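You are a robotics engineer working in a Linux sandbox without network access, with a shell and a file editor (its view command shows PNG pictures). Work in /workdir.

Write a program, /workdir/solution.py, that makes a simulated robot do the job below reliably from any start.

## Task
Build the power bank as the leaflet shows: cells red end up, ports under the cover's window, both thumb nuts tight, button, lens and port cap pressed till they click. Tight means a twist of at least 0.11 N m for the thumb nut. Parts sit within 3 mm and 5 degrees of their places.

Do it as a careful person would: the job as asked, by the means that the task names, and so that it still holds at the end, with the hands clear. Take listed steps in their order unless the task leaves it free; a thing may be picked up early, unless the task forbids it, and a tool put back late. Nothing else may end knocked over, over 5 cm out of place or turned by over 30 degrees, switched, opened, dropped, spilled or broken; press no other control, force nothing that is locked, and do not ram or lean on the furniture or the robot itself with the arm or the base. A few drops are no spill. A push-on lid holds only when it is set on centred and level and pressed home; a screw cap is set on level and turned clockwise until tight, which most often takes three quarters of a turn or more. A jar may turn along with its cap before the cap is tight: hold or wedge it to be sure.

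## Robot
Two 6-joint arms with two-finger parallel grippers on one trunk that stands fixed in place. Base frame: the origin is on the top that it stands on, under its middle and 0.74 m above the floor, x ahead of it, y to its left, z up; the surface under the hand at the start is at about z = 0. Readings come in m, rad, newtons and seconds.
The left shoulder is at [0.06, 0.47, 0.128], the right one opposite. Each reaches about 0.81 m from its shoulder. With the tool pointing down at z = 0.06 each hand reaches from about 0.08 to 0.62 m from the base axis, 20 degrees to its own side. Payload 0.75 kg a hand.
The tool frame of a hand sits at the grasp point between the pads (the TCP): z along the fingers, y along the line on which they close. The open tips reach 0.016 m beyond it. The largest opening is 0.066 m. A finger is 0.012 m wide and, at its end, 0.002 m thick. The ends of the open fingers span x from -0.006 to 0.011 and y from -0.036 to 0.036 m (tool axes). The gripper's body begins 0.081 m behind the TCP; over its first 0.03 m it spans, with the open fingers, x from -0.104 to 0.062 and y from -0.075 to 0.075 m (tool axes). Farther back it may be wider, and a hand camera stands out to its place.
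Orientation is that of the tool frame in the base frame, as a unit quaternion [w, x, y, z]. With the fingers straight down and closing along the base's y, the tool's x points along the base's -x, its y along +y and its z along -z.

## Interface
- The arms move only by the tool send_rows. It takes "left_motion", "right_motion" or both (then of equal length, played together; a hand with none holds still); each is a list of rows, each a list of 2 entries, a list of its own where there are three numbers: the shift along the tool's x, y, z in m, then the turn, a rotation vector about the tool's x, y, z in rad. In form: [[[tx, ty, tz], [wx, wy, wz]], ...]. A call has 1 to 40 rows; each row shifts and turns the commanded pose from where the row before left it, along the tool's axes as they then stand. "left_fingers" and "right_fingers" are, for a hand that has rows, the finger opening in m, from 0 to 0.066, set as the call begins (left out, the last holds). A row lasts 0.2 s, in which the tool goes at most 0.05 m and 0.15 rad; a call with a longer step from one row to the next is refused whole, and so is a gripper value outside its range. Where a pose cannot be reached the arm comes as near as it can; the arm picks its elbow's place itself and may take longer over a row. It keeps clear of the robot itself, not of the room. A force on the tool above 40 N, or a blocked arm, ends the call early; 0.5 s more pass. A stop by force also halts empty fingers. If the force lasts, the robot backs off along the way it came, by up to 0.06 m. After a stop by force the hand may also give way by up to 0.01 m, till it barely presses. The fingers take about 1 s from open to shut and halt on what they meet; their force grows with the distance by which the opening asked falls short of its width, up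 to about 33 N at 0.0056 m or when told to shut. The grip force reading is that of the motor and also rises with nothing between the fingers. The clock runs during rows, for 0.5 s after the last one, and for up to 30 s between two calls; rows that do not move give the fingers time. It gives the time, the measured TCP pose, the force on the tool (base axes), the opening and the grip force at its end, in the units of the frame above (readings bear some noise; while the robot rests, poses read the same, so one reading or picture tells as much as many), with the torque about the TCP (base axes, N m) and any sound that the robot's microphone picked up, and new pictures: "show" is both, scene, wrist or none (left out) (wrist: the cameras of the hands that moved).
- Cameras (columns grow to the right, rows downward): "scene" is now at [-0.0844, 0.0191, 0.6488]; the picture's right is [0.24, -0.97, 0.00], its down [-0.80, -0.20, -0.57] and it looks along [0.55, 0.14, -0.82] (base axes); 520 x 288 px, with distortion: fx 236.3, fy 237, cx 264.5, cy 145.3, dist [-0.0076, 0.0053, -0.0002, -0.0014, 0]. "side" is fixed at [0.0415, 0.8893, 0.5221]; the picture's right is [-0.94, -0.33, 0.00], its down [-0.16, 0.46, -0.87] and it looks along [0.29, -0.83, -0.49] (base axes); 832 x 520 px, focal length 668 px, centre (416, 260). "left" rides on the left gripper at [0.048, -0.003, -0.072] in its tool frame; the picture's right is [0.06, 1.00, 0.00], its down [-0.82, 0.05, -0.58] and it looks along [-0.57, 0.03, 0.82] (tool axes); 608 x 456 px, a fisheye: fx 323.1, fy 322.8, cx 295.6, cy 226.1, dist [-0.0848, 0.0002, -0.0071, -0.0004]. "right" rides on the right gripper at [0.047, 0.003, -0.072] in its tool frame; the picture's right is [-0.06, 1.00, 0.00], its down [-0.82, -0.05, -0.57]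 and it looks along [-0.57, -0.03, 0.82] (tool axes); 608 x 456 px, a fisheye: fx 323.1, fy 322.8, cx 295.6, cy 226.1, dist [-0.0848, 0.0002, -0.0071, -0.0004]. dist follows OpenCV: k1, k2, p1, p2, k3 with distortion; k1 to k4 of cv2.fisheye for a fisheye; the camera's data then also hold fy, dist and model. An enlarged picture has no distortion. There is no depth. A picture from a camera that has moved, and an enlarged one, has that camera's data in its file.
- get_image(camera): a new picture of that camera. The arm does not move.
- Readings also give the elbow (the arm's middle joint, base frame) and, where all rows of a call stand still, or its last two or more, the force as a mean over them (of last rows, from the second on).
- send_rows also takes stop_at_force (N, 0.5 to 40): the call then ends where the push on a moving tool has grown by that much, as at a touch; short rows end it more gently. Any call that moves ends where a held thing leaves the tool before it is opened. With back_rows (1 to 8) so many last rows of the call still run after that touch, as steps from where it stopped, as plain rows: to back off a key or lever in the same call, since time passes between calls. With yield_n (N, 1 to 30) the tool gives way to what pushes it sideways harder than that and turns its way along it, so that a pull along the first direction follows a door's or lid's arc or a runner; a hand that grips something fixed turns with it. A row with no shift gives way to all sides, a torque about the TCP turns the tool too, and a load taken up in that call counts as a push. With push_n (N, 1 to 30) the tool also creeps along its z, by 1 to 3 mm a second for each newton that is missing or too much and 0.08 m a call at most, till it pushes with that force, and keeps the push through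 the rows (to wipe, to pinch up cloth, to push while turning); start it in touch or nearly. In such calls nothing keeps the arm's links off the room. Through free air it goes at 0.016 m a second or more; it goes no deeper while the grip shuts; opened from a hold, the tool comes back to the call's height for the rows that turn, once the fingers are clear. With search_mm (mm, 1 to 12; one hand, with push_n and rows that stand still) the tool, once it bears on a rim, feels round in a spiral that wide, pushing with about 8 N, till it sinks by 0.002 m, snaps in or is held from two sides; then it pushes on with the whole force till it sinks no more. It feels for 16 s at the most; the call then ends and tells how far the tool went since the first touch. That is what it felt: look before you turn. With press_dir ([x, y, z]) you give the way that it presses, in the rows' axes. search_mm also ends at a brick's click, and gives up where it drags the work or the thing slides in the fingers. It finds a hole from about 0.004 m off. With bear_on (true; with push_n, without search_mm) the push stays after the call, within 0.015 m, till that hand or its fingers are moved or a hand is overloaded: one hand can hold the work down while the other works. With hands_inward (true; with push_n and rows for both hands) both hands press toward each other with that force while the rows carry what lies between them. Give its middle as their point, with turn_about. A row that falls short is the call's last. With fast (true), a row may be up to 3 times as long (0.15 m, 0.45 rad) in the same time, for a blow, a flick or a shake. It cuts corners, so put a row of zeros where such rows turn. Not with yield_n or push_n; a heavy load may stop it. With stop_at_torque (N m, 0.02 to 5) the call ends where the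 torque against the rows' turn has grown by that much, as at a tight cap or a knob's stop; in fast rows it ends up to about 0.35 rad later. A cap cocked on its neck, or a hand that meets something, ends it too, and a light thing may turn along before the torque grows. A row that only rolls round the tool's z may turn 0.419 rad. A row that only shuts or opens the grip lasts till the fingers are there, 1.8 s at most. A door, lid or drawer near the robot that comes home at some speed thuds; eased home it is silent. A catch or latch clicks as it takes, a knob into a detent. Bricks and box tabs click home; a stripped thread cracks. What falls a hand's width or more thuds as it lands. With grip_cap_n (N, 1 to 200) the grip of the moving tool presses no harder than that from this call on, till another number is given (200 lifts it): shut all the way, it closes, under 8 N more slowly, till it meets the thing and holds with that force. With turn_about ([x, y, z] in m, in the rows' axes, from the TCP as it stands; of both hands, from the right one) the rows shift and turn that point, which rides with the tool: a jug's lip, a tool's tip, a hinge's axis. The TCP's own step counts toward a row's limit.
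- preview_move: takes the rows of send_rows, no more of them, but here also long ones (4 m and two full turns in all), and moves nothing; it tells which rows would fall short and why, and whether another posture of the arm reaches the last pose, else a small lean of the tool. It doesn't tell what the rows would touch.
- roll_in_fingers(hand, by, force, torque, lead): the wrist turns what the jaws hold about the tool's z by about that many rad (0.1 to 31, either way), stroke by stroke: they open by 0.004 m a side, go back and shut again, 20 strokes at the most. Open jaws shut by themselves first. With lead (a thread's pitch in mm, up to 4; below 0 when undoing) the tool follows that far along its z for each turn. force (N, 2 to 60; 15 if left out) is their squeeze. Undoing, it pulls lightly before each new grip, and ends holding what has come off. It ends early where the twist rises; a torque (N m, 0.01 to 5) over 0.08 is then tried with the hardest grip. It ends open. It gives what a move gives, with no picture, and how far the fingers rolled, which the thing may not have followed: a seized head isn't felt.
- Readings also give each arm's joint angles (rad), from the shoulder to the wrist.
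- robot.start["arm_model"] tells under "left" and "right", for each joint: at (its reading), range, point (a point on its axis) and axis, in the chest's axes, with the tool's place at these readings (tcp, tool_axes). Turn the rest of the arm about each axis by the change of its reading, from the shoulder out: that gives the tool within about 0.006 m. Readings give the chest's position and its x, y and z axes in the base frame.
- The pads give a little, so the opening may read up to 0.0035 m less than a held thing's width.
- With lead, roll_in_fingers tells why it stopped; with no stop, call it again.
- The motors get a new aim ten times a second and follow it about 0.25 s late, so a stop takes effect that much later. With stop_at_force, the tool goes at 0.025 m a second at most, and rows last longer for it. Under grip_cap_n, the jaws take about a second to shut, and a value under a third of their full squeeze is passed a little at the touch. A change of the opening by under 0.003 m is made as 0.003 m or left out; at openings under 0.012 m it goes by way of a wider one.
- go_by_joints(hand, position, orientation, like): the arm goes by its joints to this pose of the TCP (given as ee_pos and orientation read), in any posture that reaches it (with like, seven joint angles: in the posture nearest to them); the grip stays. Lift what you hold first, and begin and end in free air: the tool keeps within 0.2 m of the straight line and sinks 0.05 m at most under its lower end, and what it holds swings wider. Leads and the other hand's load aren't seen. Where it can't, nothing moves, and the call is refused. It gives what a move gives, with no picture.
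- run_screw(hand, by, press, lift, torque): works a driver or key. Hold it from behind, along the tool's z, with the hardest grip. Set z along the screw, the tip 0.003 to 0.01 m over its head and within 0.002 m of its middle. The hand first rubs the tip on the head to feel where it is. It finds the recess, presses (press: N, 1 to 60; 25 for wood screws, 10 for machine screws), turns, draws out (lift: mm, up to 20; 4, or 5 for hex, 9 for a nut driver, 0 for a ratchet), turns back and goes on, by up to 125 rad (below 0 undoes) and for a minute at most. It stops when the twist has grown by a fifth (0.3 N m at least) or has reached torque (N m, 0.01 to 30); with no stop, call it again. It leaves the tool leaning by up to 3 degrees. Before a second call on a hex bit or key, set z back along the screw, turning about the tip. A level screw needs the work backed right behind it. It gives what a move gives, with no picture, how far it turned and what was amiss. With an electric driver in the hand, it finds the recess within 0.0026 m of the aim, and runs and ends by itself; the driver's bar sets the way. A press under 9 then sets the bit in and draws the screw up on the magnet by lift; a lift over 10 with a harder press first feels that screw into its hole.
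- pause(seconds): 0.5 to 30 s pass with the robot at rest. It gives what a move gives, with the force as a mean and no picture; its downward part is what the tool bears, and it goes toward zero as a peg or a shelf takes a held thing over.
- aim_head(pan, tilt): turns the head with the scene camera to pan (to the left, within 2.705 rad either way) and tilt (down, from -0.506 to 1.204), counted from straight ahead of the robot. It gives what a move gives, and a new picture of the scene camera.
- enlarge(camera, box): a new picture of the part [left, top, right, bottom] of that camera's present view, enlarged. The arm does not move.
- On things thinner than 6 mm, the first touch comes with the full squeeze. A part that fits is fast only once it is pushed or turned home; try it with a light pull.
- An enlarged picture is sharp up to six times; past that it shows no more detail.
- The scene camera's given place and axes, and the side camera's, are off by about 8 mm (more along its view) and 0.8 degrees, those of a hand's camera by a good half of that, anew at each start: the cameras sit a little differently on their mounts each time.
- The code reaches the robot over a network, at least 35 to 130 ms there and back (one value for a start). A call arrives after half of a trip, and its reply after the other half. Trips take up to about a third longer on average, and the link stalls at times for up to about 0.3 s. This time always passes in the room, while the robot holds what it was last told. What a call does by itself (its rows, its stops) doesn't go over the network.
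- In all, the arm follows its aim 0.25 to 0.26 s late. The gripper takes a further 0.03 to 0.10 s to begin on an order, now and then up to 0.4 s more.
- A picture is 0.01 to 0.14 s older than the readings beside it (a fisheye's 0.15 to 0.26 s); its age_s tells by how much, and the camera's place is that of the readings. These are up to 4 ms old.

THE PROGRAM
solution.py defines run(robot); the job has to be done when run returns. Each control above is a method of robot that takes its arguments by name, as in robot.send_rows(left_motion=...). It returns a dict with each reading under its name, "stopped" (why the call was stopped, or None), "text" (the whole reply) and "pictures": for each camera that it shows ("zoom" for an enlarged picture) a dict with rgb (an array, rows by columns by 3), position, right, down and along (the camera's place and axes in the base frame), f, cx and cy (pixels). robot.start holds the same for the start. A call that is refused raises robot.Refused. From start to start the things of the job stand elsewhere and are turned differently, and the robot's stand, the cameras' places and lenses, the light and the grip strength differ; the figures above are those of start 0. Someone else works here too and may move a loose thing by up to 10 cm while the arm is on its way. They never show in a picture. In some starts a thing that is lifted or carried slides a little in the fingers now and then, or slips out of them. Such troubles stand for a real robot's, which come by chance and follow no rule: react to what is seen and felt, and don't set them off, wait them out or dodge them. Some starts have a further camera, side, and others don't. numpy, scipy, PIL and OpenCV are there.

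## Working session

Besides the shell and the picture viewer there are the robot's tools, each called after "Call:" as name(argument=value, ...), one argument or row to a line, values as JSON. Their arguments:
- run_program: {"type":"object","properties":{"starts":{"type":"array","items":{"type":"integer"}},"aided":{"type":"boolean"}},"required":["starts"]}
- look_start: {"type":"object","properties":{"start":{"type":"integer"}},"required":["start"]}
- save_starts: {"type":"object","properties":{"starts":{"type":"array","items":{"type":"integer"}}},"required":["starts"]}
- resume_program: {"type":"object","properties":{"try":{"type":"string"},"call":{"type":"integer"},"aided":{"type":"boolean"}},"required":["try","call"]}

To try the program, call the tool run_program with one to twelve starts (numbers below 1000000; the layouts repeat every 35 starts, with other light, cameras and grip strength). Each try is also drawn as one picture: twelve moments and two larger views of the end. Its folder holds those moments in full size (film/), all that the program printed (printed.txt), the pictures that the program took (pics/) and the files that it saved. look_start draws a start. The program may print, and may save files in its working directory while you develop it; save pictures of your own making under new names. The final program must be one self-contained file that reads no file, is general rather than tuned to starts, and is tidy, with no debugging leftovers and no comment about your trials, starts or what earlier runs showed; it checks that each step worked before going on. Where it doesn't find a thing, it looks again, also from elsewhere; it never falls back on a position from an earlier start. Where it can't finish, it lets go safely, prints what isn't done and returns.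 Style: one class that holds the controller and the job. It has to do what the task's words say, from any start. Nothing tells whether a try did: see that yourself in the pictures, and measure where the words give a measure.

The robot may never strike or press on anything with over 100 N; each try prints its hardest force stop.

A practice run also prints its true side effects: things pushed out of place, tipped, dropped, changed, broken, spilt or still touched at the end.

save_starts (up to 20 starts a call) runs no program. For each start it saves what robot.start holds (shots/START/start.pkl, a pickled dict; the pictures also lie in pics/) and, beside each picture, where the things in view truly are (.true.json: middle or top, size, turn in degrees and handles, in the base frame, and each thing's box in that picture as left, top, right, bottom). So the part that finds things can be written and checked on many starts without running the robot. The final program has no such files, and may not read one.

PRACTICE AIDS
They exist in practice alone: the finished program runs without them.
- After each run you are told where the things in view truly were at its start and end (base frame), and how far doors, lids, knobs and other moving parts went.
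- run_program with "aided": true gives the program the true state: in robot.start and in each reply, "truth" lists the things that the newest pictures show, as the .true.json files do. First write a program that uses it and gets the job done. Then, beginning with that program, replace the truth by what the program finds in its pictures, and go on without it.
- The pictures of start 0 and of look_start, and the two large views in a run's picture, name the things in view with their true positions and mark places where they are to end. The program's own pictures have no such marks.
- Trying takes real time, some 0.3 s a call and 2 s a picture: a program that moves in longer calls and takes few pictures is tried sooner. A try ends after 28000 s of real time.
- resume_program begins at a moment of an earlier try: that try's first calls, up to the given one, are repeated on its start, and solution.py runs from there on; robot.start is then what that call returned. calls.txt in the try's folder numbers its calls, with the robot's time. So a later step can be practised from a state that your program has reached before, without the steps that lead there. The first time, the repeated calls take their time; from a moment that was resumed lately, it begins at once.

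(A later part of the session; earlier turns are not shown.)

```bash
cd /workdir; cat src/c_ctl.py src/d_find.py
```

```text
# ---------------------------------------------------------------- the job

# An arm's calibration: joint offsets, the place and turn of its foot, those of its camera's mount.
CALIBRATION_SPREAD = np.r_[[0.008] * 3, [0.04] * 3, [0.012, 0.012, 0.005], [0.008, 0.008, 0.015], [0.004] * 3, [0.008] * 3]
VIEW_NOISE = np.r_[[0.13 * MM] * 3, [0.0005] * 3]
TRAVEL = 0.19                                     # a tool height above everything on the mat
# Tool poses that show each hand camera the mat: the place, then yaw, lean and tip in degrees.
CALIBRATION_POSES = {
    "left": (((0.31, 0.14, 0.21), 0, -12, 0), ((0.29, 0.15, 0.19), -45, 0, 0), ((0.308, 0.17, 0.17), -90, 0, 0),
             ((0.29, 0.20, 0.18), -90, 25, 0), ((0.30, 0.06, 0.17), -90, 5, 0), ((0.308, 0.10, 0.18), -90, -25, 0),
             ((0.22, 0.14, 0.18), -90, 0, 25), ((0.37, 0.16, 0.18), -90, 0, -25), ((0.30, 0.28, 0.18), -90, -8, 0),
             ((0.308, 0.18, 0.18), 60, -8, 0), ((0.33, 0.27, 0.21), 0, -15, 0)),
    "right": (((0.30, -0.05, 0.20), 0, -12, 0), ((0.26, -0.07, 0.17), 45, 0, 0), ((0.26, -0.11, 0.16), 90, 15, 0),
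              ((0.26, -0.03, 0.16), 90, -15, 0), ((0.32, -0.06, 0.16), 90, 0, 22), ((0.19, -0.05, 0.16), 70, 0, -22),
              ((0.22, -0.05, 0.14), 10, 10, 0))}
# Rounds of looks over the table: the arm, the tool's place, its yaw and its leans.
SWEEPS = ([("left", (0.32, y, 0.2), 0, (-24, -4, 16)) for y in (0.48, 0.29, 0.09)] + [("right", (0.32, -0.12, 0.2), 0, (-24, -4, 16))],
          [("left", (x, y, 0.21), -90, (-20, 15)) for x, y in ((0.39, 0.2), (0.39, 0.45), (0.22, 0.5), (0.19, 0.25), (0.27, 0.05))]
          + [("right", (x, -0.12, 0.2), 90, (-20, 15)) for x in (0.2, 0.38)])
OVERVIEWS = (((-0.005, 0, 0.16), 0, 24), ((0, 0.01, 0.17), -90, 5))      # of the stack: from the base plate, yaw, lean
PARK = (0.33, 0.42, 0.24)                         # from the robot's base, to the arm's own side
SEEK = np.array([(0, 0), (0, 0), (1, 0), (-1, 0), (0, 1), (0, -1)]) * 1.2 * MM      # offsets for a part that does not go in
SLIDES = np.array([(0, 0, -3), (0, 0, -6), (0, 0, -9), (3, 0, -2), (-3, 0, -2), (0, 3, -2), (0, -3, -2), (0, 0, 3)]) * MM
SWINGS = (4, 9, 15, 21, 27, 33, 39, 45)           # degrees; how a part may have slid or swung in the fingers
SHAKE = np.outer((11, -9, 7, -5, 3, 0), (0, 0, 0, 1, 1, 1)) / 1000                 # leaves the wrist amid its friction
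STIRS = (0.01, 0.018, 0.026)                      # rad, by which the wrist circles a part that rests on its guide
STROKE = (2.7, -2.3)                              # the last joint's angles between which it turns a nut
STIFFNESS = 260                                   # N m/rad, of shoulder and elbow
PUSHES = ((14, 21, 27, 32, 42), (21, 32, 50), (26, 55))      # N, for the first, second and third try
TIGHT = 0.11                                      # N m
ROOMY = 1 * MM                                    # the rating of a grip that is good enough
GAPE, RELEASE = 5 * MM, 3 * MM                    # how far each finger stands off a part before and after a grip


class Unfinished(Exception):
    """A step that could not be done."""


class Mishap(Exception):
    """Something went wrong that another try can put right."""


class PowerBankBuilder:
    """Calibrates the arms, then fetches and fits the parts in the leaflet's order."""

    def __init__(self, robot):
        self.robot = robot
        self.left, self.right = self.arms = [
            SimpleNamespace(name=name, side=side, foot=np.eye(4), mount=None, calibration=np.zeros(18), sightings=[],
                            q=None, aim=None, way=np.zeros(6), trim=np.zeros((2, 6)), adrift=False, unanchored=0, rested=True,
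                            width=OPEN, force=np.zeros(3), plan=None, held=None, grip_width=0.0, barred=[])
            for name, side in (("left", 1), ("right", -1))]
        self.parts, self.fitted, self.base, self.clicks = [], [], frame(BASE), 0
        self.read(robot.start)
        for arm in self.arms:
            arm.mount = inverse(forward(arm.side, arm.q)) @ given_pose(self.picture(arm.name))
            self.lose_aim(arm)

    # ---- readings and moves

    def read(self, reply):
        """Takes in a reply. The joint angles are refined by the finer reading of the tool's pose."""
        for arm in self.arms:
            q = np.delete(reply[arm.name + "_joint angles"], 2)
            told = frame(reply[arm.name + "_ee_pos"])
            told[:3, :3] = Rotation.from_quat(np.roll(reply[arm.name + "_orientation"], -1)).as_matrix()
            pose, slope = slopes(lambda joints: forward(arm.side, joints), q)
            weighted = slope.T * np.r_[[1e8] * 3, [1e6] * 3]
            arm.q = q + np.linalg.solve(weighted @ slope + 2e6 * np.eye(6), weighted @ gap(pose, told))
            arm.width = reply[arm.name + "_grip_width"]
            arm.force = np.array(reply[arm.name + "_ft_force"])
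        self.clicks += any(word in str(reply.get("heard")) for word in ("snap", "click"))
        return reply

    def tool(self, arm, q=None, calibration=None):
        """The tool's true pose on the mat."""
        c = arm.calibration if calibration is None else calibration
        return frame(c[6:9], c[9:12]) @ arm.foot @ forward(arm.side, (arm.q if q is None else q) + c[:6])

    def mount(self, arm, calibration=None):
        c = arm.calibration if calibration is None else calibration
        return frame(c[12:15], c[15:]) @ arm.mount

    def joints(self, arm, pose):
        """The joint readings at which the tool truly has this pose."""
        c = arm.calibration
        return joints_for(arm.side, inverse(frame(c[6:9], c[9:12]) @ arm.foot) @ pose) - c[:6]

    def reaches(self, arm, pose):
        q = self.joints(arm, pose)
        from_trunk = np.linalg.norm(carried(inverse(arm.foot) @ pose, [(0, 0, -HAND), (-0.1, 0, -0.1), (0.06, 0, -0.1)])[:, :2], axis=1)
        return bool(np.all(q > JOINT_LOW) and np.all(q < JOINT_HIGH) and q[2] + arm.calibration[2] > 0.4 and from_trunk.min() > 0.105)

    def send(self, arm, aims, fingers=None, **options):
        """Runs the arm through these joint aims, one row each."""
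        rows, pose = [], forward(arm.side, arm.aim)
        for aim in aims:
            target = forward(arm.side, aim)
            change = step(pose, target)
            turn = 0.41 if np.abs(change[:5]).max() < 1e-9 else 0.145
            count = int(max(np.linalg.norm(change[:3]) / 0.048, np.linalg.norm(change[3:]) / turn)) + 1
            stops = [between(pose, target, part / count) for part in range(count + 1)]
            rows += [step(a, b).round(9).reshape(2, 3).tolist() for a, b in zip(stops, stops[1:])]
            pose, arm.aim = target, aim
        if fingers is not None:
            options[arm.name + "_fingers"] = float(np.clip(fingers, 0, OPEN))
        arm.rested, arm.unanchored = False, arm.unanchored + 1
        for first in range(0, len(rows), 40):
            reply = self.read(self.robot.send_rows(**{arm.name + "_motion": rows[first:first + 40]}, **options))
            if reply["stopped"] or "out of reach" in reply["text"]:
                self.lose_aim(arm)
                break
        if arm.held is not None and arm.width < 0.5 * arm.grip_width:
            arm.held = None
            raise Mishap("it slipped out of the fingers")
        return reply

    def lose_aim(self, arm):
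        """After a move that the robot steered itself, its aim is known only to be near the tool."""
        arm.aim, arm.way, arm.adrift = arm.q.copy(), np.zeros(6), True

    def lag(self, arm, q):
        return friction_lag(arm.side, q, arm.way) + arm.trim[0] + arm.way * arm.trim[1]

    def follow(self, arm, path, free=True, **options):
        """Runs the arm through these joint angles, aiming ahead of them by what friction holds back."""
        aims, last = [], arm.q
        for q in path:
            moved = np.abs(q - last) > 0.0015
            arm.way = np.where(moved, np.sign(q - last), arm.way)
            last = np.where(moved, q, last)
            aims.append(q + self.lag(arm, q))
        moved = np.abs(path[-1] - arm.q) > 0.01
        reply = self.send(arm, aims, **options)
        if free and not arm.adrift and not reply["stopped"]:
            arm.trim += np.array([np.ones(6), arm.way]) * moved * np.clip(path[-1] - arm.q, -0.006, 0.006) * 0.08
        return reply

    def move(self, arm, *poses, pace=0.04, **options):
        """Moves the tool in straight lines through the poses, by pace a row, and eases into the last."""
        path, start = [], self.tool(arm)
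        for pose in poses:
            change = gap(start, pose)
            swing = np.abs(self.joints(arm, pose) - self.joints(arm, start)).max()
            count = int(max(np.linalg.norm(change[:3]) / pace, max(swing, np.linalg.norm(change[3:])) / 0.13)) + 1
            parts = np.arange(1, count + 1) / count
            if pose is poses[-1] and np.linalg.norm(change[:3]) / count > 0.012:
                parts = np.r_[parts[:-1], 1 - 0.3 / count, 1]
            path += [self.joints(arm, self.blend(arm, start, pose, part)) for part in parts]
            start = pose
        return self.follow(arm, path, **options)

    def blend(self, arm, start, end, part):
        """A pose on the way; the wrist turns the way round that its joints allow."""
        first, last = self.joints(arm, start), self.joints(arm, end)
        if np.abs(last - first)[3:].max() < 0.5:
            return between(start, end, part)
        pose = self.tool(arm, first + part * (last - first))
        pose[:3, 3] = start[:3, 3] + part * (end[:3, 3] - start[:3, 3])
        return self.within_reach(arm, pose)

    def anchor(self, arm):
        """In free air, makes the robot's aim a known one again; it creeps a little with every call."""
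        aim = arm.q + self.lag(arm, arm.q)
        pose = forward(arm.side, aim)
        try:
            self.read(self.robot.go_by_joints(
                hand=arm.name, position=pose[:3, 3].tolist(), like=np.insert(arm.q, 2, 0).tolist(),
                orientation=np.roll(Rotation.from_matrix(pose[:3, :3]).as_quat(), 1).tolist()))
            arm.aim, arm.adrift, arm.unanchored = aim, False, 0
        except self.robot.Refused:
            pass

    # ---- pictures

    def picture(self, camera, box=None):
        if box is None:
            return self.robot.get_image(camera=camera)["pictures"][camera]
        return self.robot.enlarge(camera=camera, box=[int(side) for side in box])["pictures"]["zoom"]

    def look(self, arm, box=None):
        """A view of the hand's camera once the arm is at rest, with the fingers masked out."""
        if not arm.rested:
            self.read(self.robot.pause(seconds=0.5))
            arm.rested = True
        mount = self.mount(arm)
        holding = arm.held is not None
        fingers = [carried(inverse(mount), corners) for corners in finger_points(arm.width + holding * 1.5 * MM)]
        view = make_view(self.picture(arm.name, box), self.tool(arm) @ mount, fingers)
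        view.any_step = 0.5 * holding
        return view

    def close_look(self, arm, wide, points):
        """An enlarged view of the points."""
        spots = pixels(wide, points)
        size = np.array(wide.clear.shape[::-1])
        side = np.clip(np.ptp(spots, axis=0).max() + 24, 104, size[1])
        corner = np.clip((spots.min(0) + spots.max(0) - side) / 2, 0, size - side)
        view = self.look(arm, np.r_[corner, corner + side])
        view.centre += 0.5 * view.focal / wide.focal
        return view

    # ---- calibration

    def find_mat(self):
        """Places the mat roughly from the head camera, by its blue and its orange plate."""
        picture = self.picture("scene")
        view, grain, low = make_view(picture, given_pose(picture)), 4 * MM, np.array([-0.05, -0.6])
        colours, shown = mosaic([view], grid(low, (0.75, 0.9), grain, MAT_TOP))
        red, green, blue = np.moveaxis(colours / (colours.sum(2, keepdims=True) + 30), 2, 0)
        evidence = np.where(blue - np.maximum(green, red + 0.06) > 0.04, 1.0, -0.6 * (colours.sum(2) > 170)) * shown
        size = np.round((MAT_HIGH - MAT_LOW) / grain).astype(int)
        best = (0, None)
        for yaw in np.arange(-20, 21, 2) * DEG:
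            template = np.zeros(size + 50, np.float32)
            corners = carried(frame(turn=(0, 0, yaw)), [(x, y, 0) for x, y in ((1, 1), (1, -1), (-1, -1), (-1, 1))]
                              * np.r_[size / 2, 0])[:, :2] + (size + 49) / 2
            cv2.fillConvexPoly(template, np.round(corners[:, ::-1]).astype(np.int32), 1)
            score = cv2.matchTemplate(evidence.astype(np.float32), template, cv2.TM_CCORR) / template.sum()
            if score.max() > best[0]:
                middle = low + (np.array(np.unravel_index(score.argmax(), score.shape)) + (size + 49) / 2) * grain
                best = score.max(), frame((*middle, 0), (0, 0, yaw)) @ frame((*(MAT_LOW + MAT_HIGH) / -2, 0))
        if best[0] < 0.15:
            return False
        guesses = [fit([view], mat_edges, pose, (0.02, 0.02, 0.001, 0.002, 0.002, 0.05), 8 * MM)
                   for pose in scan(view, mat_edges, [best[1]], 0.03)]
        mat = max(guesses, key=lambda guess: guess.share).pose
        for arm in self.arms:
            arm.foot = inverse(frame((*mat[:2, 3], 0), (0, 0, yaw_of(mat))))
        return True

    def solve_calibration(self, arm):
        """Fits the arm's calibration to all its sightings of the mat and gives its covariance."""
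        for _ in range(2):
            information = np.diag(CALIBRATION_SPREAD ** -2)
            pull = -information @ arm.calibration
            for q, camera, weight in arm.sightings:
                pose, slope = slopes(lambda c: self.tool(arm, q, c) @ self.mount(arm, c), arm.calibration)
                miss = gap(pose, camera)
                weight = weight / (1 + miss @ weight @ miss / 30) if len(arm.sightings) > 3 else weight
                information += slope.T @ weight @ slope
                pull += slope.T @ weight @ miss
            arm.calibration = arm.calibration + np.linalg.solve(information, pull)
        return np.linalg.inv(information)

    def sight_mat(self, arm, covariance):
        """Measures the camera's pose against the mat and adds it to the arm's sightings, if the fit is good."""
        view = self.look(arm)
        slope = slopes(lambda c: self.tool(arm, None, c) @ self.mount(arm, c), arm.calibration)[1]
        spread = np.sqrt(np.diag(slope @ covariance @ slope.T)) + VIEW_NOISE
        doubt = 2 * (spread[:3].max() + 0.25 * spread[3:].max())
        pivot = frame((*view.pose[:2, 3], 0))
        model = lambda eye: placed(inverse(pivot), mat_edges(eye + pivot[:3, 3]))
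        starts = [pivot]
        if doubt > 5 * MM:
            turns = [pivot @ frame(turn=(0, 0, yaw)) for yaw in np.array((0, -1.2, 1.2)) * spread[5]]
            starts = scan(view, model, turns, min(doubt, 0.045), 6)
        found = max((fit([view], model, start, (0.02,) * 3 + (0.06,) * 3, min(doubt + 2 * MM, 7 * MM)) for start in starts),
                    key=lambda guess: guess.share * guess.count, default=None)
        if found is None or found.share < 0.5:
            return False
        camera = pivot @ inverse(found.pose) @ view.pose
        lever = np.eye(6)
        lever[:3, 3:] = np.cross(camera[:3, 3] - pivot[:3, 3], np.eye(3))
        scatter = lever @ np.linalg.inv(found.information + np.eye(6)) @ lever.T + np.diag(VIEW_NOISE ** 2)
        arm.sightings.append((arm.q, camera, np.linalg.inv(scatter)))
        return True

    def within_reach(self, arm, pose):
        """The pose, drawn toward the shoulder as far as needed."""
        toward = carried(arm.foot, SHOULDER * (1, arm.side, 1))[:2] - pose[:2, 3]
        for part in np.arange(0, 0.5, 0.01):
            if self.reaches(arm, shifted(pose, *(toward * part))):
                break
        return shifted(pose, *(toward * part))

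    def park(self, arm):
        pose = arm.foot @ tool_pose(np.multiply(PARK, (1, arm.side, 1)), 0)
        if np.linalg.norm(gap(self.tool(arm), pose)[:2]) > 0.05:
            self.hop(arm, pose)

    def column(self, arm, pose, height):
        """Poses that rise from a pose to a height, as straight up as the arm's reach allows."""
        rise = height - pose[2, 3]
        count = int(rise / 0.05) + 1 if rise > 0.01 else 0
        poses = [self.within_reach(arm, shifted(pose, z=rise * (index + 1) / count)) for index in range(count)]
        return poses[-1:] if count and np.allclose(poses[-1][:2, 3], pose[:2, 3]) else poses

    def hop(self, arm, pose, height=TRAVEL, **options):
        """Goes to a pose by way of a safe height."""
        if arm.adrift or arm.unanchored > 25:
            rise = self.column(arm, self.tool(arm), height)
            if rise:
                self.move(arm, *rise)
            self.anchor(arm)
        return self.move(arm, *self.column(arm, self.tool(arm), height), *self.column(arm, pose, height)[::-1], pose, **options)

    def travel(self, arm, pose, height=TRAVEL, **options):
        """The same, with the other arm out of the way."""
        self.park(self.left if arm is self.right else self.right)
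        return self.hop(arm, pose, height, **options)

    def calibrate(self, arm):
        """Shows the camera the mat from all sides."""
        covariance = np.diag(CALIBRATION_SPREAD ** 2)
        for place, *angles in CALIBRATION_POSES[arm.name] * 2:
            if len(arm.sightings) == len(CALIBRATION_POSES[arm.name]):
                break
            self.travel(arm, self.within_reach(arm, tool_pose(place, *np.radians(angles))), height=0.14)
            if self.sight_mat(arm, covariance):
                covariance = self.solve_calibration(arm)
        if len(arm.sightings) < 5:
            raise Unfinished(f"the {arm.name} hand's camera does not find the mat")

    # ---- finding the parts

    def obstacles(self, near=None, without=()):
        """Points on all that stands on the table, or on what is near a pose."""
        points = np.vstack([FIXTURES] + [carried(arm.foot, ARM_FOOT + SHOULDER * (1, arm.side, 0)) for arm in self.arms]
                           + [carried(part.pose, part.kind.skin) for part in self.parts + self.fitted
                              if not any(part is other for other in without)])
        return points if near is None else points[np.linalg.norm(points[:, :2] - near[:2, 3], axis=1) < 0.16]

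    def missing(self, kind):
        """How many parts of a kind are still to be found."""
        return sum(stage.kind is kind for stage in STAGES) - sum(part.kind is kind for part in self.parts + self.fitted)

    def sweep(self, looks):
        views = []
        for name, place, yaw, leans in looks:
            arm = getattr(self, name)
            for lean in leans:
                self.travel(arm, self.within_reach(arm, tool_pose(place, yaw * DEG, lean * DEG)), fingers=OPEN)
                views.append(self.look(arm))
        return views

    def survey(self, sweeps):
        """Finds the loose parts afresh. What is found is masked out before smaller things are sought."""
        views = [view for looks in sweeps for view in self.sweep(looks)]
        floor = grid((0.08, -0.28), (0.53, 0.61), 1.5 * MM)
        floor[..., 2] = floor_under(floor)
        conceal(views, carried(self.base, skin(rectangle(0.03, 0.062), 0, 0)))
        for part in self.fitted:
            conceal(views, carried(part.pose, part.kind.skin))
        known, self.parts = [part for part in self.parts if part.sure], []
        for kind, rests, hue, closely in SOUGHT:
            for pose in candidates(views, kind, rests, hue, floor, self.missing(kind)):
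                if self.missing(kind) and not any(same_place(part, kind, pose, 0.01) for part in self.parts):
                    if closely:
                        part = next((part for part in known if part.kind is kind and same_place(part, kind, pose, 0.003)), None)
                        part = part or self.examine(kind, pose)
                    else:
                        part = loose_part(kind, fit(views, kind.edges, pose, (0.003, 0.003, 0.004, 0.02, 0.02, 0.05), 2.5 * MM))
                    if part and self.missing(part.kind):
                        self.parts.append(part)
                        conceal(views, carried(part.pose, part.kind.skin))
        self.note("survey", "; ".join("%s %.0f %.0f %.0f y%.0f t%.0f" % (p.kind.name, *1000 * middle_of(p.kind, p.pose), yaw_of(p.pose) / DEG, tilt_of(p.pose) / DEG) for p in self.parts))

    def viewpoints(self, middle, headings):
        """Rated poses of either hand that show its camera a place, with nothing in between."""
        points = self.obstacles(frame(middle))
        others = points[np.linalg.norm(points - middle, axis=1) > 0.016]
        others = others[others[:, 2] > middle[2] + 0.008]
        for arm in self.arms:
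            for heading in headings:
                for distance in (0.18, 0.24):
                    pose = tool_pose((0, 0, 0), heading, -4 * DEG)
                    sight = (pose @ arm.mount)[:3, :3] @ (0, 0.12, 1)
                    pose[:3, 3] = middle - distance * sight - (pose @ arm.mount)[:3, 3]
                    room = self.room(arm, pose, OPEN, 0, points)
                    clear = np.linalg.norm(np.cross(others - middle, sight), axis=1).min(initial=0.014)
                    if room > 2 * MM:
                        yield SimpleNamespace(arm=arm, pose=pose, heading=heading, rating=room + clear - 0.02 * distance)

    def examine(self, kind, pose):
        """Looks at a small or fallen part closely from two sides, and gives it as it truly lies, if it is there."""
        middle, views = middle_of(kind, pose), []
        first = np.arctan2(pose[1, 2], pose[0, 2])
        options = list(self.viewpoints(middle, first + np.arange(0, 2 * np.pi, np.pi / 4)))
        pairs = [(a, b) for a in options for b in options if a.arm is b.arm and 1 < (a.heading - b.heading) % (2 * np.pi) < 2.5]
        for option in max(pairs, key=lambda pair: pair[0].rating + pair[1].rating + 0.002 * abs(np.cos(pair[0].heading - first)), default=()):
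            self.travel(option.arm, option.pose, fingers=OPEN)
            views.append(self.close_look(option.arm, self.look(option.arm), middle + (kind.half[1] + kind.height / 2) * np.r_[np.eye(3), -np.eye(3)]))
        return identify(views, kind, pose, self.note) if views else None
```

```bash
cd /workdir; cat src/e_plan.py
```

```text
    # ---- planning the grips

    def room(self, arm, pose, width, gape, obstacles):
        """Rates a pose of the hand by the room that it has, and by how easy it is for the arm."""
        if pose[2, 2] > -0.4 or not self.reaches(arm, pose) or not self.reaches(arm, shifted(pose, z=0.04)):
            return -1.0
        if any(np.all(np.abs(gap(pose, other)) < np.repeat((8 * MM, 6 * DEG), 3)) for other in arm.barred):
            return -1.0
        widest = min(width + 2 * gape, OPEN)
        corners = carried(pose, np.vstack([*finger_points(widest), HAND_CORNERS]))
        q = self.joints(arm, pose) + arm.calibration[:6]
        room = min(3 * (corners[:, 2] - floor_under(corners)).min(), before_leaflet(corners).min(), 0.03 * (q[2] - 0.7),
                   0.5 * foot_clearance(arm.side, q - arm.calibration[:6], widest))
        room = hand_distance(carried(inverse(pose), obstacles), width, widest).min(initial=room)
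        strain = 0.3 * abs(q[5]) + abs(q[3]) + 3 * max(0.7 - q[4], 0) + 3 * min(np.arccos(-pose[2, 2]), 0.5)
        return min(room, 0.004 + 0.1 * min(room, 0.012)) - 0.0005 * strain

    def best_turn(self, arm, kind, pose, grip, gape, obstacles):
        """Of the poses that look like this one, that in which the grip has most room, and its rating."""
        level = [each for each in pose @ kind.alike if abs(each[2, 0]) < 0.12 or not kind.round]
        return max(((self.room(arm, each @ grip.pose, grip.width, gape, obstacles), each) for each in level),
                   key=lambda entry: entry[0], default=(-1.0, pose))

    def endings(self, part, arms, grips, goals):
        """For each arm and grip, the best of the rated goals at which to let the part go."""
        goals = [(worth, pose, self.obstacles(pose, [part])) for worth, pose in sorted(goals, key=lambda goal: -goal[0])]
        endings = []
        for arm in arms:
            for grip in grips:
                ending = SimpleNamespace(arm=arm, part=part, grip=grip, rating=-0.02, end=None, stage=None)
                for worth, pose, obstacles in goals:
                    if worth > ending.rating:
                        room, end = self.best_turn(arm, part.kind, pose, grip, RELEASE, obstacles)
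                        room -= 1.2 * MM * (floor_under(pose[:3, 3]) == 0)
                        if min(room, worth) > ending.rating:
                            ending.rating, ending.end = min(room, worth), end
                endings.append(ending)
        return [ending for ending in endings if ending.end is not None]

    def best_plan(self, part, pose, endings, without=()):
        """The best of the endings for a part that is taken up at this pose."""
        obstacles, best = self.obstacles(pose, [part, *without]), SimpleNamespace(rating=-1.0)
        for ending in sorted(endings, key=lambda ending: -ending.rating):
            if ending.rating + 0.6 * MM - ending.grip.cost > best.rating:
                room, start = self.best_turn(ending.arm, part.kind, pose, ending.grip, GAPE, obstacles)
                rating = min(room, ending.rating) + 0.1 * max(room, ending.rating) - ending.grip.cost
                if rating > best.rating:
                    best = SimpleNamespace(**{**vars(ending), "rating": rating, "start": start})
        return best

    def free_spots(self, part):
        """Places where a part can stand well clear of all else, the mat's first."""
        places = grid((0.13, -0.11), (0.45, 0.56), 0.01).reshape(-1, 3)
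        places[:, 2] = floor_under(places)
        clear = KDTree(np.vstack([self.obstacles(), LETTERING])[:, :2]).query(places[:, :2])[0]
        size = np.linalg.norm(part.kind.half) if not part.kind.round else max(part.kind.half[0], part.kind.height / 2)
        clear[np.all(np.abs(places - BASE)[:, :2] < (0.04, 0.072), axis=1)] = 0
        spots = []
        for index in np.argsort(-np.minimum(clear - size, 0.04) - 3 * places[:, 2] + 0.02 * np.linalg.norm(places - BASE, axis=1)):
            if clear[index] > size + 6 * MM and all(np.linalg.norm(places[index] - spot) > 0.055 for spot in spots):
                spots.append(places[index])
        return spots[:22]

    def seatings(self, part, stage):
        """The endings at a stage's seat. The best one counts as roomy, since no other seat will do."""
        grips = [SCREWING] if part.kind is NUT else [grip for grip in part.kind.grips if grip.width == part.kind.width]
        endings = self.endings(part, [self.left], grips, [(1.0, shifted(self.base @ stage.seat, z=stage.drop))])
        bonus = max([4 * MM - max(ending.rating for ending in endings), 0]) if endings else 0
        for ending in endings:
            ending.stage, ending.rating = stage, ending.rating + bonus
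        return endings

    def routes(self, part, stage):
        """Gives the endings of ever longer ways to the seat: straight there, by way of a free spot where the part
        is stood up, and by way of one more spot where it can be taken better."""
        kind, upright = part.kind, tilt_of(part.pose) < 20 * DEG
        endings = self.seatings(part, stage)
        yield endings
        spots = self.free_spots(part)
        if upright:
            stands = [resting(kind, yaw) for yaw in range(0, 360 // len(kind.alike), 30)]
            goals = [(self.best_plan(part, shifted(stand, *spot), endings).rating, shifted(stand, *spot)) for spot in spots for stand in stands]
            yield self.endings(part, self.arms, kind.grips, goals)
            return
        worths = [self.best_plan(part, shifted(resting(kind, 0), *spot), endings).rating for spot in spots]
        stands = standing(kind) if kind is CELL else toppled(kind, 14)
        goals = [(worth, shifted(stand, *spot)) for worth, spot in zip(worths, spots) for stand in stands]
        endings = self.endings(part, self.arms, turning_grips(kind, (30, 40, 50, 58)), goals)
        yield endings
        lying = [shifted(rest, *spot) for spot in spots for rest in toppled(kind)]
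        endings = sorted(endings, key=lambda ending: -ending.rating)[:12]
        goals = [(self.best_plan(part, pose, endings).rating, pose) for pose in lying]
        yield self.endings(part, self.arms, turning_grips(kind, (45, 60, 75, 90, 105, 120, 135, 148), True), goals)

    def plan(self, stage):
        """The next move toward a stage: of a part of its kind, or of one that is in the way."""
        parts = [part for part in self.parts if part.kind is stage.kind]
        parts = [part for part in parts if same_place(part, stage.kind, self.base @ stage.seat, 0.02)] or parts
        best = SimpleNamespace(rating=-1.0)
        for level in zip_longest(*(self.routes(part, stage) for part in parts), fillvalue=[]):
            plans = [self.best_plan(part, part.pose, endings) for part, endings in zip(parts, level)]
            self.note("  level", [round(1000 * plan.rating, 1) for plan in plans])
            best = max([best] + plans, key=lambda plan: plan.rating)
            if best.rating > ROOMY:
                return best
        clearing = self.clearing(parts[0])
        if clearing.rating > max(best.rating, 0):
            return clearing
        if best.rating < -3 * MM:
            raise Mishap("there is no room for the fingers")
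        return best

    def refuge(self, arm):
        """Where to leave the held part: where it was, or in the open if it is a cell, which might not stay up."""
        part, hold = arm.plan.part, SimpleNamespace(pose=inverse(arm.held), width=arm.plan.grip.width)
        rests = [(0.005, rest) for rest in standing(CELL)] + [(0.001, rest) for rest in toppled(CELL)]
        goals = [(worth, shifted(rest, *spot)) for spot in self.free_spots(part) for worth, rest in rests if part.kind is CELL]
        return next((ending.end for ending in self.endings(part, [arm], [hold], goals)), arm.plan.start)

    def clearing(self, part):
        """A move that takes away the neighbour which is most in the way of a part."""
        grips = part.kind.grips if tilt_of(part.pose) < 20 * DEG else turning_grips(part.kind, (90,), True)
        anywhere = [SimpleNamespace(arm=arm, grip=grip, rating=0.01) for arm in self.arms for grip in grips]
        near = [other for other in self.parts if other is not part and same_place(other, part.kind, part.pose, 0.13)]
        gains = [self.best_plan(part, part.pose, anywhere, [other]).rating for other in near]
        if max(gains, default=-1) < self.best_plan(part, part.pose, anywhere).rating + 0.3 * MM:
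            return SimpleNamespace(rating=-1.0)
        other = near[np.argmax(gains)]
        routes = list(self.routes(other, next(stage for stage in STAGES if stage.kind is other.kind)))
        return self.best_plan(other, other.pose, routes[-1])
```

```bash
cd /workdir; cat src/f_hand.py
```

```text
    # ---- fine moves

    def line_up(self, arm, pose, point, above=0.0, length=0.0, tolerance=0.55 * MM):
        """Stops the tool so that the shoulder alone, in lowering it by above, brings its point onto that of the pose.

        The heavy joints stick and slip, so the wrist takes out what they miss. Length is how far
        from the point a turn about the vertical matters. Tells whether the tool got near.
        """
        goal = self.joints(arm, pose)
        slope = slopes(lambda q: self.tool(arm, q) @ frame(point), goal)[1]
        slope *= np.array([1, 1, 1, 0.02, 0.02, length + 0.005])[:, None]
        lift = np.eye(6)[1] * above / slope[2, 1]
        self.follow(arm, [(arm.q + goal + lift) / 2] + [goal + lift] * 2)
        change = np.zeros(6)
        for attempt in range(8):
            self.nudge(arm, change, shake=True)
            off = arm.q - goal
            off[1] -= slope[2] @ off / slope[2, 1]
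            miss = np.linalg.norm((slope @ off)[[0, 1, 5]])
            height = slope[2] @ (arm.q - goal) - above
            self.note("line", attempt, 1000 * (slope @ off)[[0, 1, 5]], round(1000 * height, 1))
            if miss < tolerance * (1 + 0.1 * attempt) and abs(height) < max(MM, min(0.4 * above, 4 * MM)):
                return True
            change, fine = np.zeros(6), [1, 3, 4, 5][:3 + (length > 0)]
            change[fine] = np.linalg.lstsq(slope[:, fine], slope @ (goal + lift - arm.q), rcond=None)[0]
            tilt = np.linalg.norm(slope[3:5] @ (goal + lift - arm.q - change)) / 0.02
            change[1] *= abs(height) > max(0.7 * MM, min(0.3 * above, 3 * MM))
            if tilt > 0.018 + 0.004 * attempt:
                change = goal + lift - arm.q
        return miss < 2.5 * MM

    def nudge(self, arm, change, rows=2, shake=False):
        """Turns some joints a little and lets the others rest. One that creeps in free air shows that the aim is off."""
        heavy, wrist = np.array([0, 1, 1, 0, 0, 0], bool), SHAKE[0] > 0
        turned = (np.abs(change) > 0.0007) | wrist
        start, before = arm.q, self.lag(arm, arm.q)
        arm.way = np.where(turned, np.sign(change), arm.way * ~heavy) * ~wrist
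        aim = self.lag(arm, start) + np.where(heavy, start, arm.aim - before)
        offsets = SHAKE if shake else np.zeros((rows + 1, 6))
        self.send(arm, [aim + change * turned * min((row + 1) / rows, 1) + offset for row, offset in enumerate(offsets)])
        self.note("   nudge", 1000 * change, 1000 * (arm.q - start))
        crept = (arm.q - start) * (heavy & ~turned & shake)
        arm.aim = arm.aim + 1.5 * crept * (np.abs(crept) > 0.002)

    def lower(self, arm, depth):
        """Lowers the tool by the shoulder alone."""
        slope = slopes(lambda q: self.tool(arm, q), arm.q)[1]
        self.nudge(arm, -np.eye(6)[1] * depth / slope[2, 1], 2 + int(depth / (4 * MM)))

    def stir(self, arm, radius):
        """Circles the tool by the wrist, out to a radius and back, while the shoulder keeps its push."""
        angles = np.linspace(0, 4 * np.pi, 17)
        spiral = radius * np.minimum(1.5 * np.sin(angles / 4), 1)[:, None] * np.c_[np.cos(angles), np.sin(angles)]
        self.send(arm, arm.aim + spiral[1:] @ np.eye(6)[3:5])

    def lift(self, arm, height, pace=0.008):
        self.move(arm, self.within_reach(arm, shifted(self.tool(arm), z=height)), pace=pace, free=False)

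    def fingers(self, arm, opening, **options):
        return self.send(arm, [arm.aim], opening, **options)

    # ---- taking and leaving

    def pick(self, plan):
        """Measures the part once more, takes it and lifts it."""
        arm, part, kind, width = plan.arm, plan.part, plan.part.kind, plan.grip.width
        arm.plan, part.sure = plan, False
        self.travel(arm, shifted(plan.start @ plan.grip.pose, z=0.03), fingers=width + 2 * GAPE)
        wide, spread = self.look(arm), (0.004, 0.004, 0.0003, 0.004, 0.004, 0.08)
        rough = fit([wide], kind.edges, plan.start, spread, 3 * MM)
        view = self.close_look(arm, wide, carried(rough.pose, kind.skin))
        found = fit([view], kind.edges, rough.pose, spread, 1 * MM)
        self.note("measure", kind.name, 1000 * gap(plan.start, found.pose), round(rough.share, 2), round(found.share, 2))
        self.fits.append((self.robot.n, kind.name, found.pose, view.pose))
        if found.share < 0.45:
            raise Mishap("it is no longer where it was seen")
        plan.start = part.pose = found.pose
        pose = part.pose @ plan.grip.pose
        if not self.line_up(arm, pose, PAD, 0.018, tolerance=1 * MM):
            arm.barred.append(pose)
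            raise Mishap("the hand does not get over it")
        self.lower(arm, self.tool(arm)[2, 3] - pose[2, 3])
        self.note("at grip", 1000 * step(pose, self.tool(arm)))
        reply = self.fingers(arm, 0, grip_cap_n=kind.squeeze if kind.squeeze < 33 else 200)
        self.note("shut", arm.width, reply[arm.name + "_grasp_force"], 1000 * step(pose, self.tool(arm)))
        if not width - 4 * MM < arm.width < width + 2 * MM:
            raise Mishap("the fingers did not close on it")
        off = carried(inverse(self.tool(arm)) @ pose, PAD) - PAD
        arm.held, arm.grip_width = shifted(inverse(plan.grip.pose), off[0], 0, off[2]), arm.width
        self.lift(arm, 0.025)

    def measure_held(self, arm, wide):
        """Measures how the part lies in the fingers, in which it may have slid or swung."""
        kind, tool = arm.plan.part.kind, self.tool(arm)
        pose, spread = tool @ arm.held, (0.001, 0.001, 0.001, 0.02, 0.02, 0.02)
        view = self.close_look(arm, wide, np.vstack([carried(shifted(pose, z=slide), kind.skin) for slide in (0, -0.008)]))
        start, best = pose, fit([wide, view], kind.edges, pose, spread, 1.5 * MM)
        swings = [tool @ frame(PAD, (0, way * angle * DEG, 0)) @ frame(-PAD) @ arm.held for angle in SWINGS for way in (1, -1)]
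        for guess in [shifted(pose, *slide) for slide in SLIDES] + swings:
            other = fit([wide, view], kind.edges, guess, spread, 2 * MM)
            if other.share > best.share + 0.06 and other.lead > best.lead:
                start, best = other.pose, other
        found = fit([view], kind.edges, start, spread, 1.5 * MM)
        self.note("held", kind.name, 1000 * gap(pose, found.pose), round(found.share, 2), "from plan", 1000 * step(inverse(arm.plan.grip.pose), inverse(tool) @ found.pose))
        self.fits.append((self.robot.n, kind.name, found.pose, view.pose))
        if found.share > 0.45:
            arm.held = inverse(tool) @ found.pose
        return found.share > 0.45

    def safe_height(self, arm):
        """The tool's height at which the held part passes over the rods."""
        lowest = carried(self.tool(arm) @ arm.held, arm.plan.part.kind.skin)[:, 2].min()
        return max(ROD_TOP + 0.025 + self.tool(arm)[2, 3] - lowest, 0.17 + 0.05 * (self.tool(arm)[2, 2] > -0.9))

    def set_down(self, arm, place):
        """Leaves the held part at a place on the table."""
        self.travel(arm, shifted(place @ inverse(arm.held), z=0.025), self.safe_height(arm))
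        self.measure_held(arm, self.look(arm))
        pose = place @ inverse(arm.held)
        self.line_up(arm, pose, arm.held[:3, 3], 0.016, tolerance=1.2 * MM)
        self.lower(arm, self.tool(arm)[2, 3] - pose[2, 3] + 0.5 * MM)
        self.note("set", 1000 * gap(place, self.tool(arm) @ arm.held), arm.force)
        self.release(arm)

    def release(self, arm):
        part = arm.plan.part
        part.pose, arm.held = settled(part.kind, self.tool(arm) @ arm.held), None
        self.fingers(arm, arm.plan.grip.width + 2 * RELEASE)
        self.lift(arm, 0.03, 0.012)
        arm.plan = None

    # ---- fitting

    def measure_stack(self, view, guide):
        """Takes the stack's pose from a guide, if that shows well; the stack has some play."""
        def model(eye):
            edges = guide(eye)
            for stage in STAGES[:len(self.fitted)]:
                if stage.kind in SNAPPING:
                    beside = np.linalg.norm(edges[:, :2] - stage.seat[:2, 3], axis=1) > stage.kind.half[0]
                    edges = np.vstack([edges[beside], placed(stage.seat, stage.kind.edges(eye - stage.seat[:3, 3]))])
            return edges

        for part in self.fitted:
            if part.kind is NUT:
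                conceal([view], carried(part.pose, NUT.skin * 1.1))
        found = fit([view], model, self.base, (0.001, 0.001, 0.0001, 1e-4, 1e-4, 0.012), 2.5 * MM)
        self.note("stack", 1000 * step(frame(BASE), found.pose), round(found.share, 2), found.count)
        self.fits.append((self.robot.n, ([s.guide for s in STAGES] + [guide]).index(guide), found.pose, view.pose))
        return found.pose if found.share > 0.65 and found.count > 15 else self.base

    def measure_guide(self, arm, guide, wide):
        edges = placed(self.base, guide(carried(inverse(self.base), wide.pose[:3, 3])))
        view = self.close_look(arm, wide, edges[:, :3])
        conceal([view], carried(self.tool(arm) @ arm.held, arm.plan.part.kind.skin * 1.05))
        return self.measure_stack(view, guide)

    def off_seat(self, arm, seat):
        """How far the held part is to the side of a seat, and how far above it."""
        off = gap(seat, self.tool(arm) @ arm.held)
        return np.hypot(*off[:2]), off[2]

    def overlook(self, arm, stage, seat):
        """The tool's pose over a seat from which the camera sees the guide beside the held part."""
        pose = shifted(seat, z=stage.entry + max(0.02, stage.crowd + 0.012)) @ inverse(arm.held)
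        return shifted(pose, *(-pose[:2, 0] * stage.kind.half[0] * (stage.kind.round and stage.kind is not CELL)))

    def aim_at(self, arm, stage, seat, aside):
        """Measures the held part and its guide, lines them up, and gives the seat's measured pose."""
        kind, wide = stage.kind, self.look(arm)
        if not self.measure_held(arm, wide):
            raise Mishap("it has shifted in the fingers")
        if stage.guide:
            seat = self.measure_guide(arm, stage.guide, wide) @ inverse(self.base) @ seat
        mouth, point = shifted(seat, *aside, stage.entry) @ inverse(arm.held), arm.held[:3, 3]
        if stage.crowd:
            self.line_up(arm, shifted(mouth, z=stage.crowd), point, 0.006, tolerance=1 * MM)
        self.line_up(arm, mouth, point, 0.005, kind.half[1] * (not kind.round))
        return seat

    def insert(self, arm, stage, planned):
        """Lowers the held part onto its seat."""
        clicks = self.clicks
        self.travel(arm, self.overlook(arm, stage, planned), self.safe_height(arm))
        for aside in SEEK:
            seat = self.aim_at(arm, stage, planned, aside)
            mouth, end = shifted(seat, z=stage.entry), shifted(seat, z=stage.drop)
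            self.lower(arm, self.off_seat(arm, mouth)[1] + 0.007)
            self.note("in", 1000 * gap(mouth, self.tool(arm) @ arm.held), arm.force)
            for radius in STIRS * (stage.kind is not CELL):      # a cell would swing in the fingers
                if self.off_seat(arm, mouth)[1] > -3.5 * MM and self.clicks == clicks:
                    self.stir(arm, radius)
                    self.note("stir", 1000 * gap(mouth, self.tool(arm) @ arm.held), arm.force)
            side, height = self.off_seat(arm, mouth)
            if self.clicks > clicks and stage.kind in SNAPPING:
                return
            if side < 3 * MM and height < -stage.bite:
                if self.off_seat(arm, end)[1] > 2.5 * MM:
                    self.move(arm, end @ inverse(arm.held), pace=0.006, free=False)
                self.note("down", 1000 * gap(end, self.tool(arm) @ arm.held), arm.force, arm.width)
                side, height = self.off_seat(arm, end)
                if side < 4 * MM and height < 3 * MM:
                    return
            self.note("JAM")
            self.lift(arm, 0.01 + stage.crowd - self.off_seat(arm, mouth)[1])
            self.move(arm, self.overlook(arm, stage, planned))
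        raise Mishap("it does not go in")

    def roll(self, arm, angle, pace=0.14, **options):
        """Turns the last joint alone to an angle (a lower one is clockwise), and gives the twist that it then bears."""
        count = int(abs(angle - arm.aim[5]) / pace) + 1
        reply = self.send(arm, np.linspace(arm.aim, np.r_[arm.aim[:5], angle], count + 1)[1:], **options)
        self.note("roll %.2f" % arm.q[5], 1000 * self.tool(arm)[:3, 3], arm.force, reply[arm.name + "_ft_torque"], arm.width)
        return reply[arm.name + "_ft_torque"][2], reply["stopped"]

    def screw(self, arm, seat):
        """Runs a nut down stroke by stroke, nips it up in small steps, and tells whether its twist showed it tight."""
        pose, idle, tight = shifted(seat, z=1 * MM) @ SCREWING.pose, [0.04], False
        pose = self.tool(arm, np.r_[self.joints(arm, pose)[:5], STROKE[0]])
        self.travel(arm, shifted(pose, z=0.03), height=0.16, fingers=NUT.width + 2 * RELEASE)
        self.line_up(arm, pose, PAD * UP, 0.018)
        self.lower(arm, self.tool(arm)[2, 3] - pose[2, 3])
        for _ in range(12):
            if np.linalg.norm(gap(pose, self.tool(arm))[:3]) > 1.5 * MM:
                self.line_up(arm, pose, PAD * UP, tolerance=0.9 * MM)
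            self.nudge(arm, np.zeros(6))
            self.fingers(arm, 0, grip_cap_n=200)
            if abs(arm.width - NUT.width) > 3 * MM:
                break
            twist, stopped = self.roll(arm, STROKE[1], stop_at_torque=0.08)
            if stopped:
                twists = [self.roll(arm, arm.aim[5] - 0.06)[0] for _ in range(3)]
                while len(twists) < 8 and np.mean(twists[-3:]) < np.median(idle) + 1.5 * TIGHT:
                    twists.append(self.roll(arm, arm.aim[5] - 0.06)[0])
                tight = np.mean(twists[-3:]) > np.median(idle) + TIGHT
                break
            idle.append(twist)
            self.fingers(arm, NUT.width + 2 * RELEASE)
            self.roll(arm, STROKE[0], pace=0.4)
        self.fingers(arm, NUT.width + 2 * RELEASE)
        self.lift(arm, 0.03, 0.012)
        return tight

    def press(self, arm, kind, place, pushes):
        """Presses on a part with the shut fingers, ever harder till it clicks."""
        tip, clicks = np.array([PAD[0], 0, 0.0165]), self.clicks
        pose = place @ grip(0.0, kind.height, 0, pad=tip).pose
        self.travel(arm, shifted(pose, z=0.025), height=0.16, fingers=0, grip_cap_n=200)
        self.line_up(arm, pose, tip, 0.008)
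        self.lower(arm, self.tool(arm)[2, 3] - pose[2, 3] + 2 * MM)
        touching = arm.aim
        self.note("touch", 1000 * gap(pose, self.tool(arm)), arm.force)
        yielding = -slopes(lambda q: self.tool(arm, q) @ frame(-HAND * UP), arm.q)[1][2] / STIFFNESS
        for force in pushes:
            if self.clicks == clicks and not arm.adrift:
                self.send(arm, np.linspace(arm.aim, touching + force * yielding, 3)[1:])
                self.note("push", force, 1000 * gap(pose, self.tool(arm)), arm.force)
        if not arm.adrift:
            self.send(arm, np.linspace(arm.aim, touching, 4)[1:])
        self.lift(arm, 0.03, 0.012)

    def inspect(self, stage):
        """Looks at the stack from above and gives the pose of the part that was put on, if it shows there."""
        arm, kind = self.left, stage.kind
        for place, yaw, lean in OVERVIEWS:
            self.travel(arm, tool_pose(BASE + place, yaw * DEG, lean * DEG), height=0.16, fingers=OPEN)
            view = self.close_look(arm, self.look(arm), carried(self.base, skin(rectangle(0.03, 0.06), 0.04, 0.11, 0.05)))
            seat = self.base @ stage.seat
            found = max((fit([view], kind.edges, shifted(seat, z=height), (0.001, 0.001, 0.002, 0.02, 0.02, 0.02), 2.5 * MM)
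                         for height in (0, 0.005, 0.01)), key=lambda guess: guess.share)
            self.fits.append((self.robot.n, kind.name, found.pose, view.pose))
            covered = any(part.kind is COVER for part in self.fitted) or kind is COVER
            view.any_step = 0.0 if covered else 0.5
            self.base = self.measure_stack(view, cover_guide if covered else rod_edges)
            self.note("inspect", kind.name, 1000 * gap(self.base @ stage.seat, found.pose), round(found.share, 2))
            if found.share > 0.5:
                return found.pose
        return None

    def secure(self, part, stage, clicks):
        """Tightens or presses a part that is put on, where it needs that, and tells whether it is then in its place."""
        arm, kind, tight = self.left, part.kind, False
        for attempt in range(4):
            pose = self.inspect(stage)
            seat = self.base @ stage.seat
            part.pose = seat if pose is None else pose
            off, upright = gap(seat, part.pose), shifted(seat, *gap(seat, part.pose)[:3])
            if np.hypot(*off[:2]) > 2.5 * MM or tilt_of(part.pose) > 4.5 * DEG:
                return False
            if kind is NUT and not tight:
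                tight = attempt < 3 and self.screw(arm, shifted(seat, *off[:2]))
            elif kind in SNAPPING and self.clicks == clicks:
                if attempt < 3:
                    self.press(arm, kind, upright, PUSHES[attempt])
            else:
                return off[2] < 3 * MM
        raise Unfinished(f"the {kind.name} does not " + ("get tight" if kind is NUT else "click"))

    # ---- the job

    def carry_out(self, plan):
        """Makes one planned move and tells whether it fitted the part."""
        arm, part, stage = plan.arm, plan.part, plan.stage
        self.note("PLAN", arm.name, part.kind.name, "fit" if stage else "shift", round(plan.rating * 1000, 1), "alpha %.0f" % (180 - tilt_of(plan.grip.pose) / DEG), 1000 * plan.start[:3, 3], 1000 * plan.end[:3, 3], "tilts %.0f %.0f" % (180 - tilt_of(plan.start @ plan.grip.pose) / DEG, 180 - tilt_of(plan.end @ plan.grip.pose) / DEG))
        upright = tilt_of(part.pose) < 20 * DEG
        self.pick(plan)
        if stage is None:
            self.set_down(arm, plan.end)
            if not upright:
                self.parts = [other for other in self.parts if other is not part]
                self.parts += filter(None, [self.examine(part.kind, part.pose)])
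            return False
        clicks = self.clicks
        self.insert(arm, stage, shifted(plan.end, z=-stage.drop))
        self.release(arm)
        if not self.secure(part, stage, clicks):
            self.note("JAM: not in place")
            return False
        self.parts = [other for other in self.parts if other is not part]
        self.fitted.append(part)
        return True

    def let_go(self):
        """Puts back what a hand still holds, and lifts the hand clear."""
        for arm in self.arms:
            try:
                if arm.held is not None:
                    self.set_down(arm, self.refuge(arm))
            except Mishap:
                pass
            if arm.plan:
                self.fingers(arm, arm.plan.grip.width + 2 * GAPE)
                self.lift(arm, 0.03)
                arm.plan = None

    def complete(self, stage):
        mishaps = []
        for _ in range(12):
            try:
                if not any(part.kind is stage.kind for part in self.parts):
                    raise Mishap("it is not to be seen")
                if self.carry_out(self.plan(stage)):
                    return
            except Mishap as mishap:
                self.note("MISHAP", mishap)
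                mishaps.append(mishap)
                self.let_go()
                if len(mishaps) == 5:
                    break
                self.survey(SWEEPS[:len(mishaps)])
        raise Unfinished(f"{stage.kind.name}: {mishaps[-1] if mishaps else 'the hand cannot take it'}")

    def prepare(self):
        for pan, tilt in ((0.25, 0.96), (0.5, 0.9), (0.0, 0.9)):
            self.read(self.robot.aim_head(pan=pan, tilt=tilt))
            if self.find_mat():
                break
            for arm in self.arms:
                self.park(arm)
        else:
            raise Unfinished("the kit's mat is not to be seen")
        for arm in self.arms[::-1]:
            self.calibrate(arm)
        self.survey(SWEEPS[:1])

    def build(self):
        try:
            self.prepare()
            for stage in STAGES:
                self.complete(stage)
            print("The power bank is built.")
        except (Unfinished, Mishap, self.robot.Refused) as trouble:
            print(f"Stopped: {trouble}. Not fitted:", ", ".join(stage.kind.name for stage in STAGES[len(self.fitted):]))
            self.let_go()
        for arm in self.arms:
            self.park(arm)


def run(robot):
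    PowerBankBuilder(robot).build()
```

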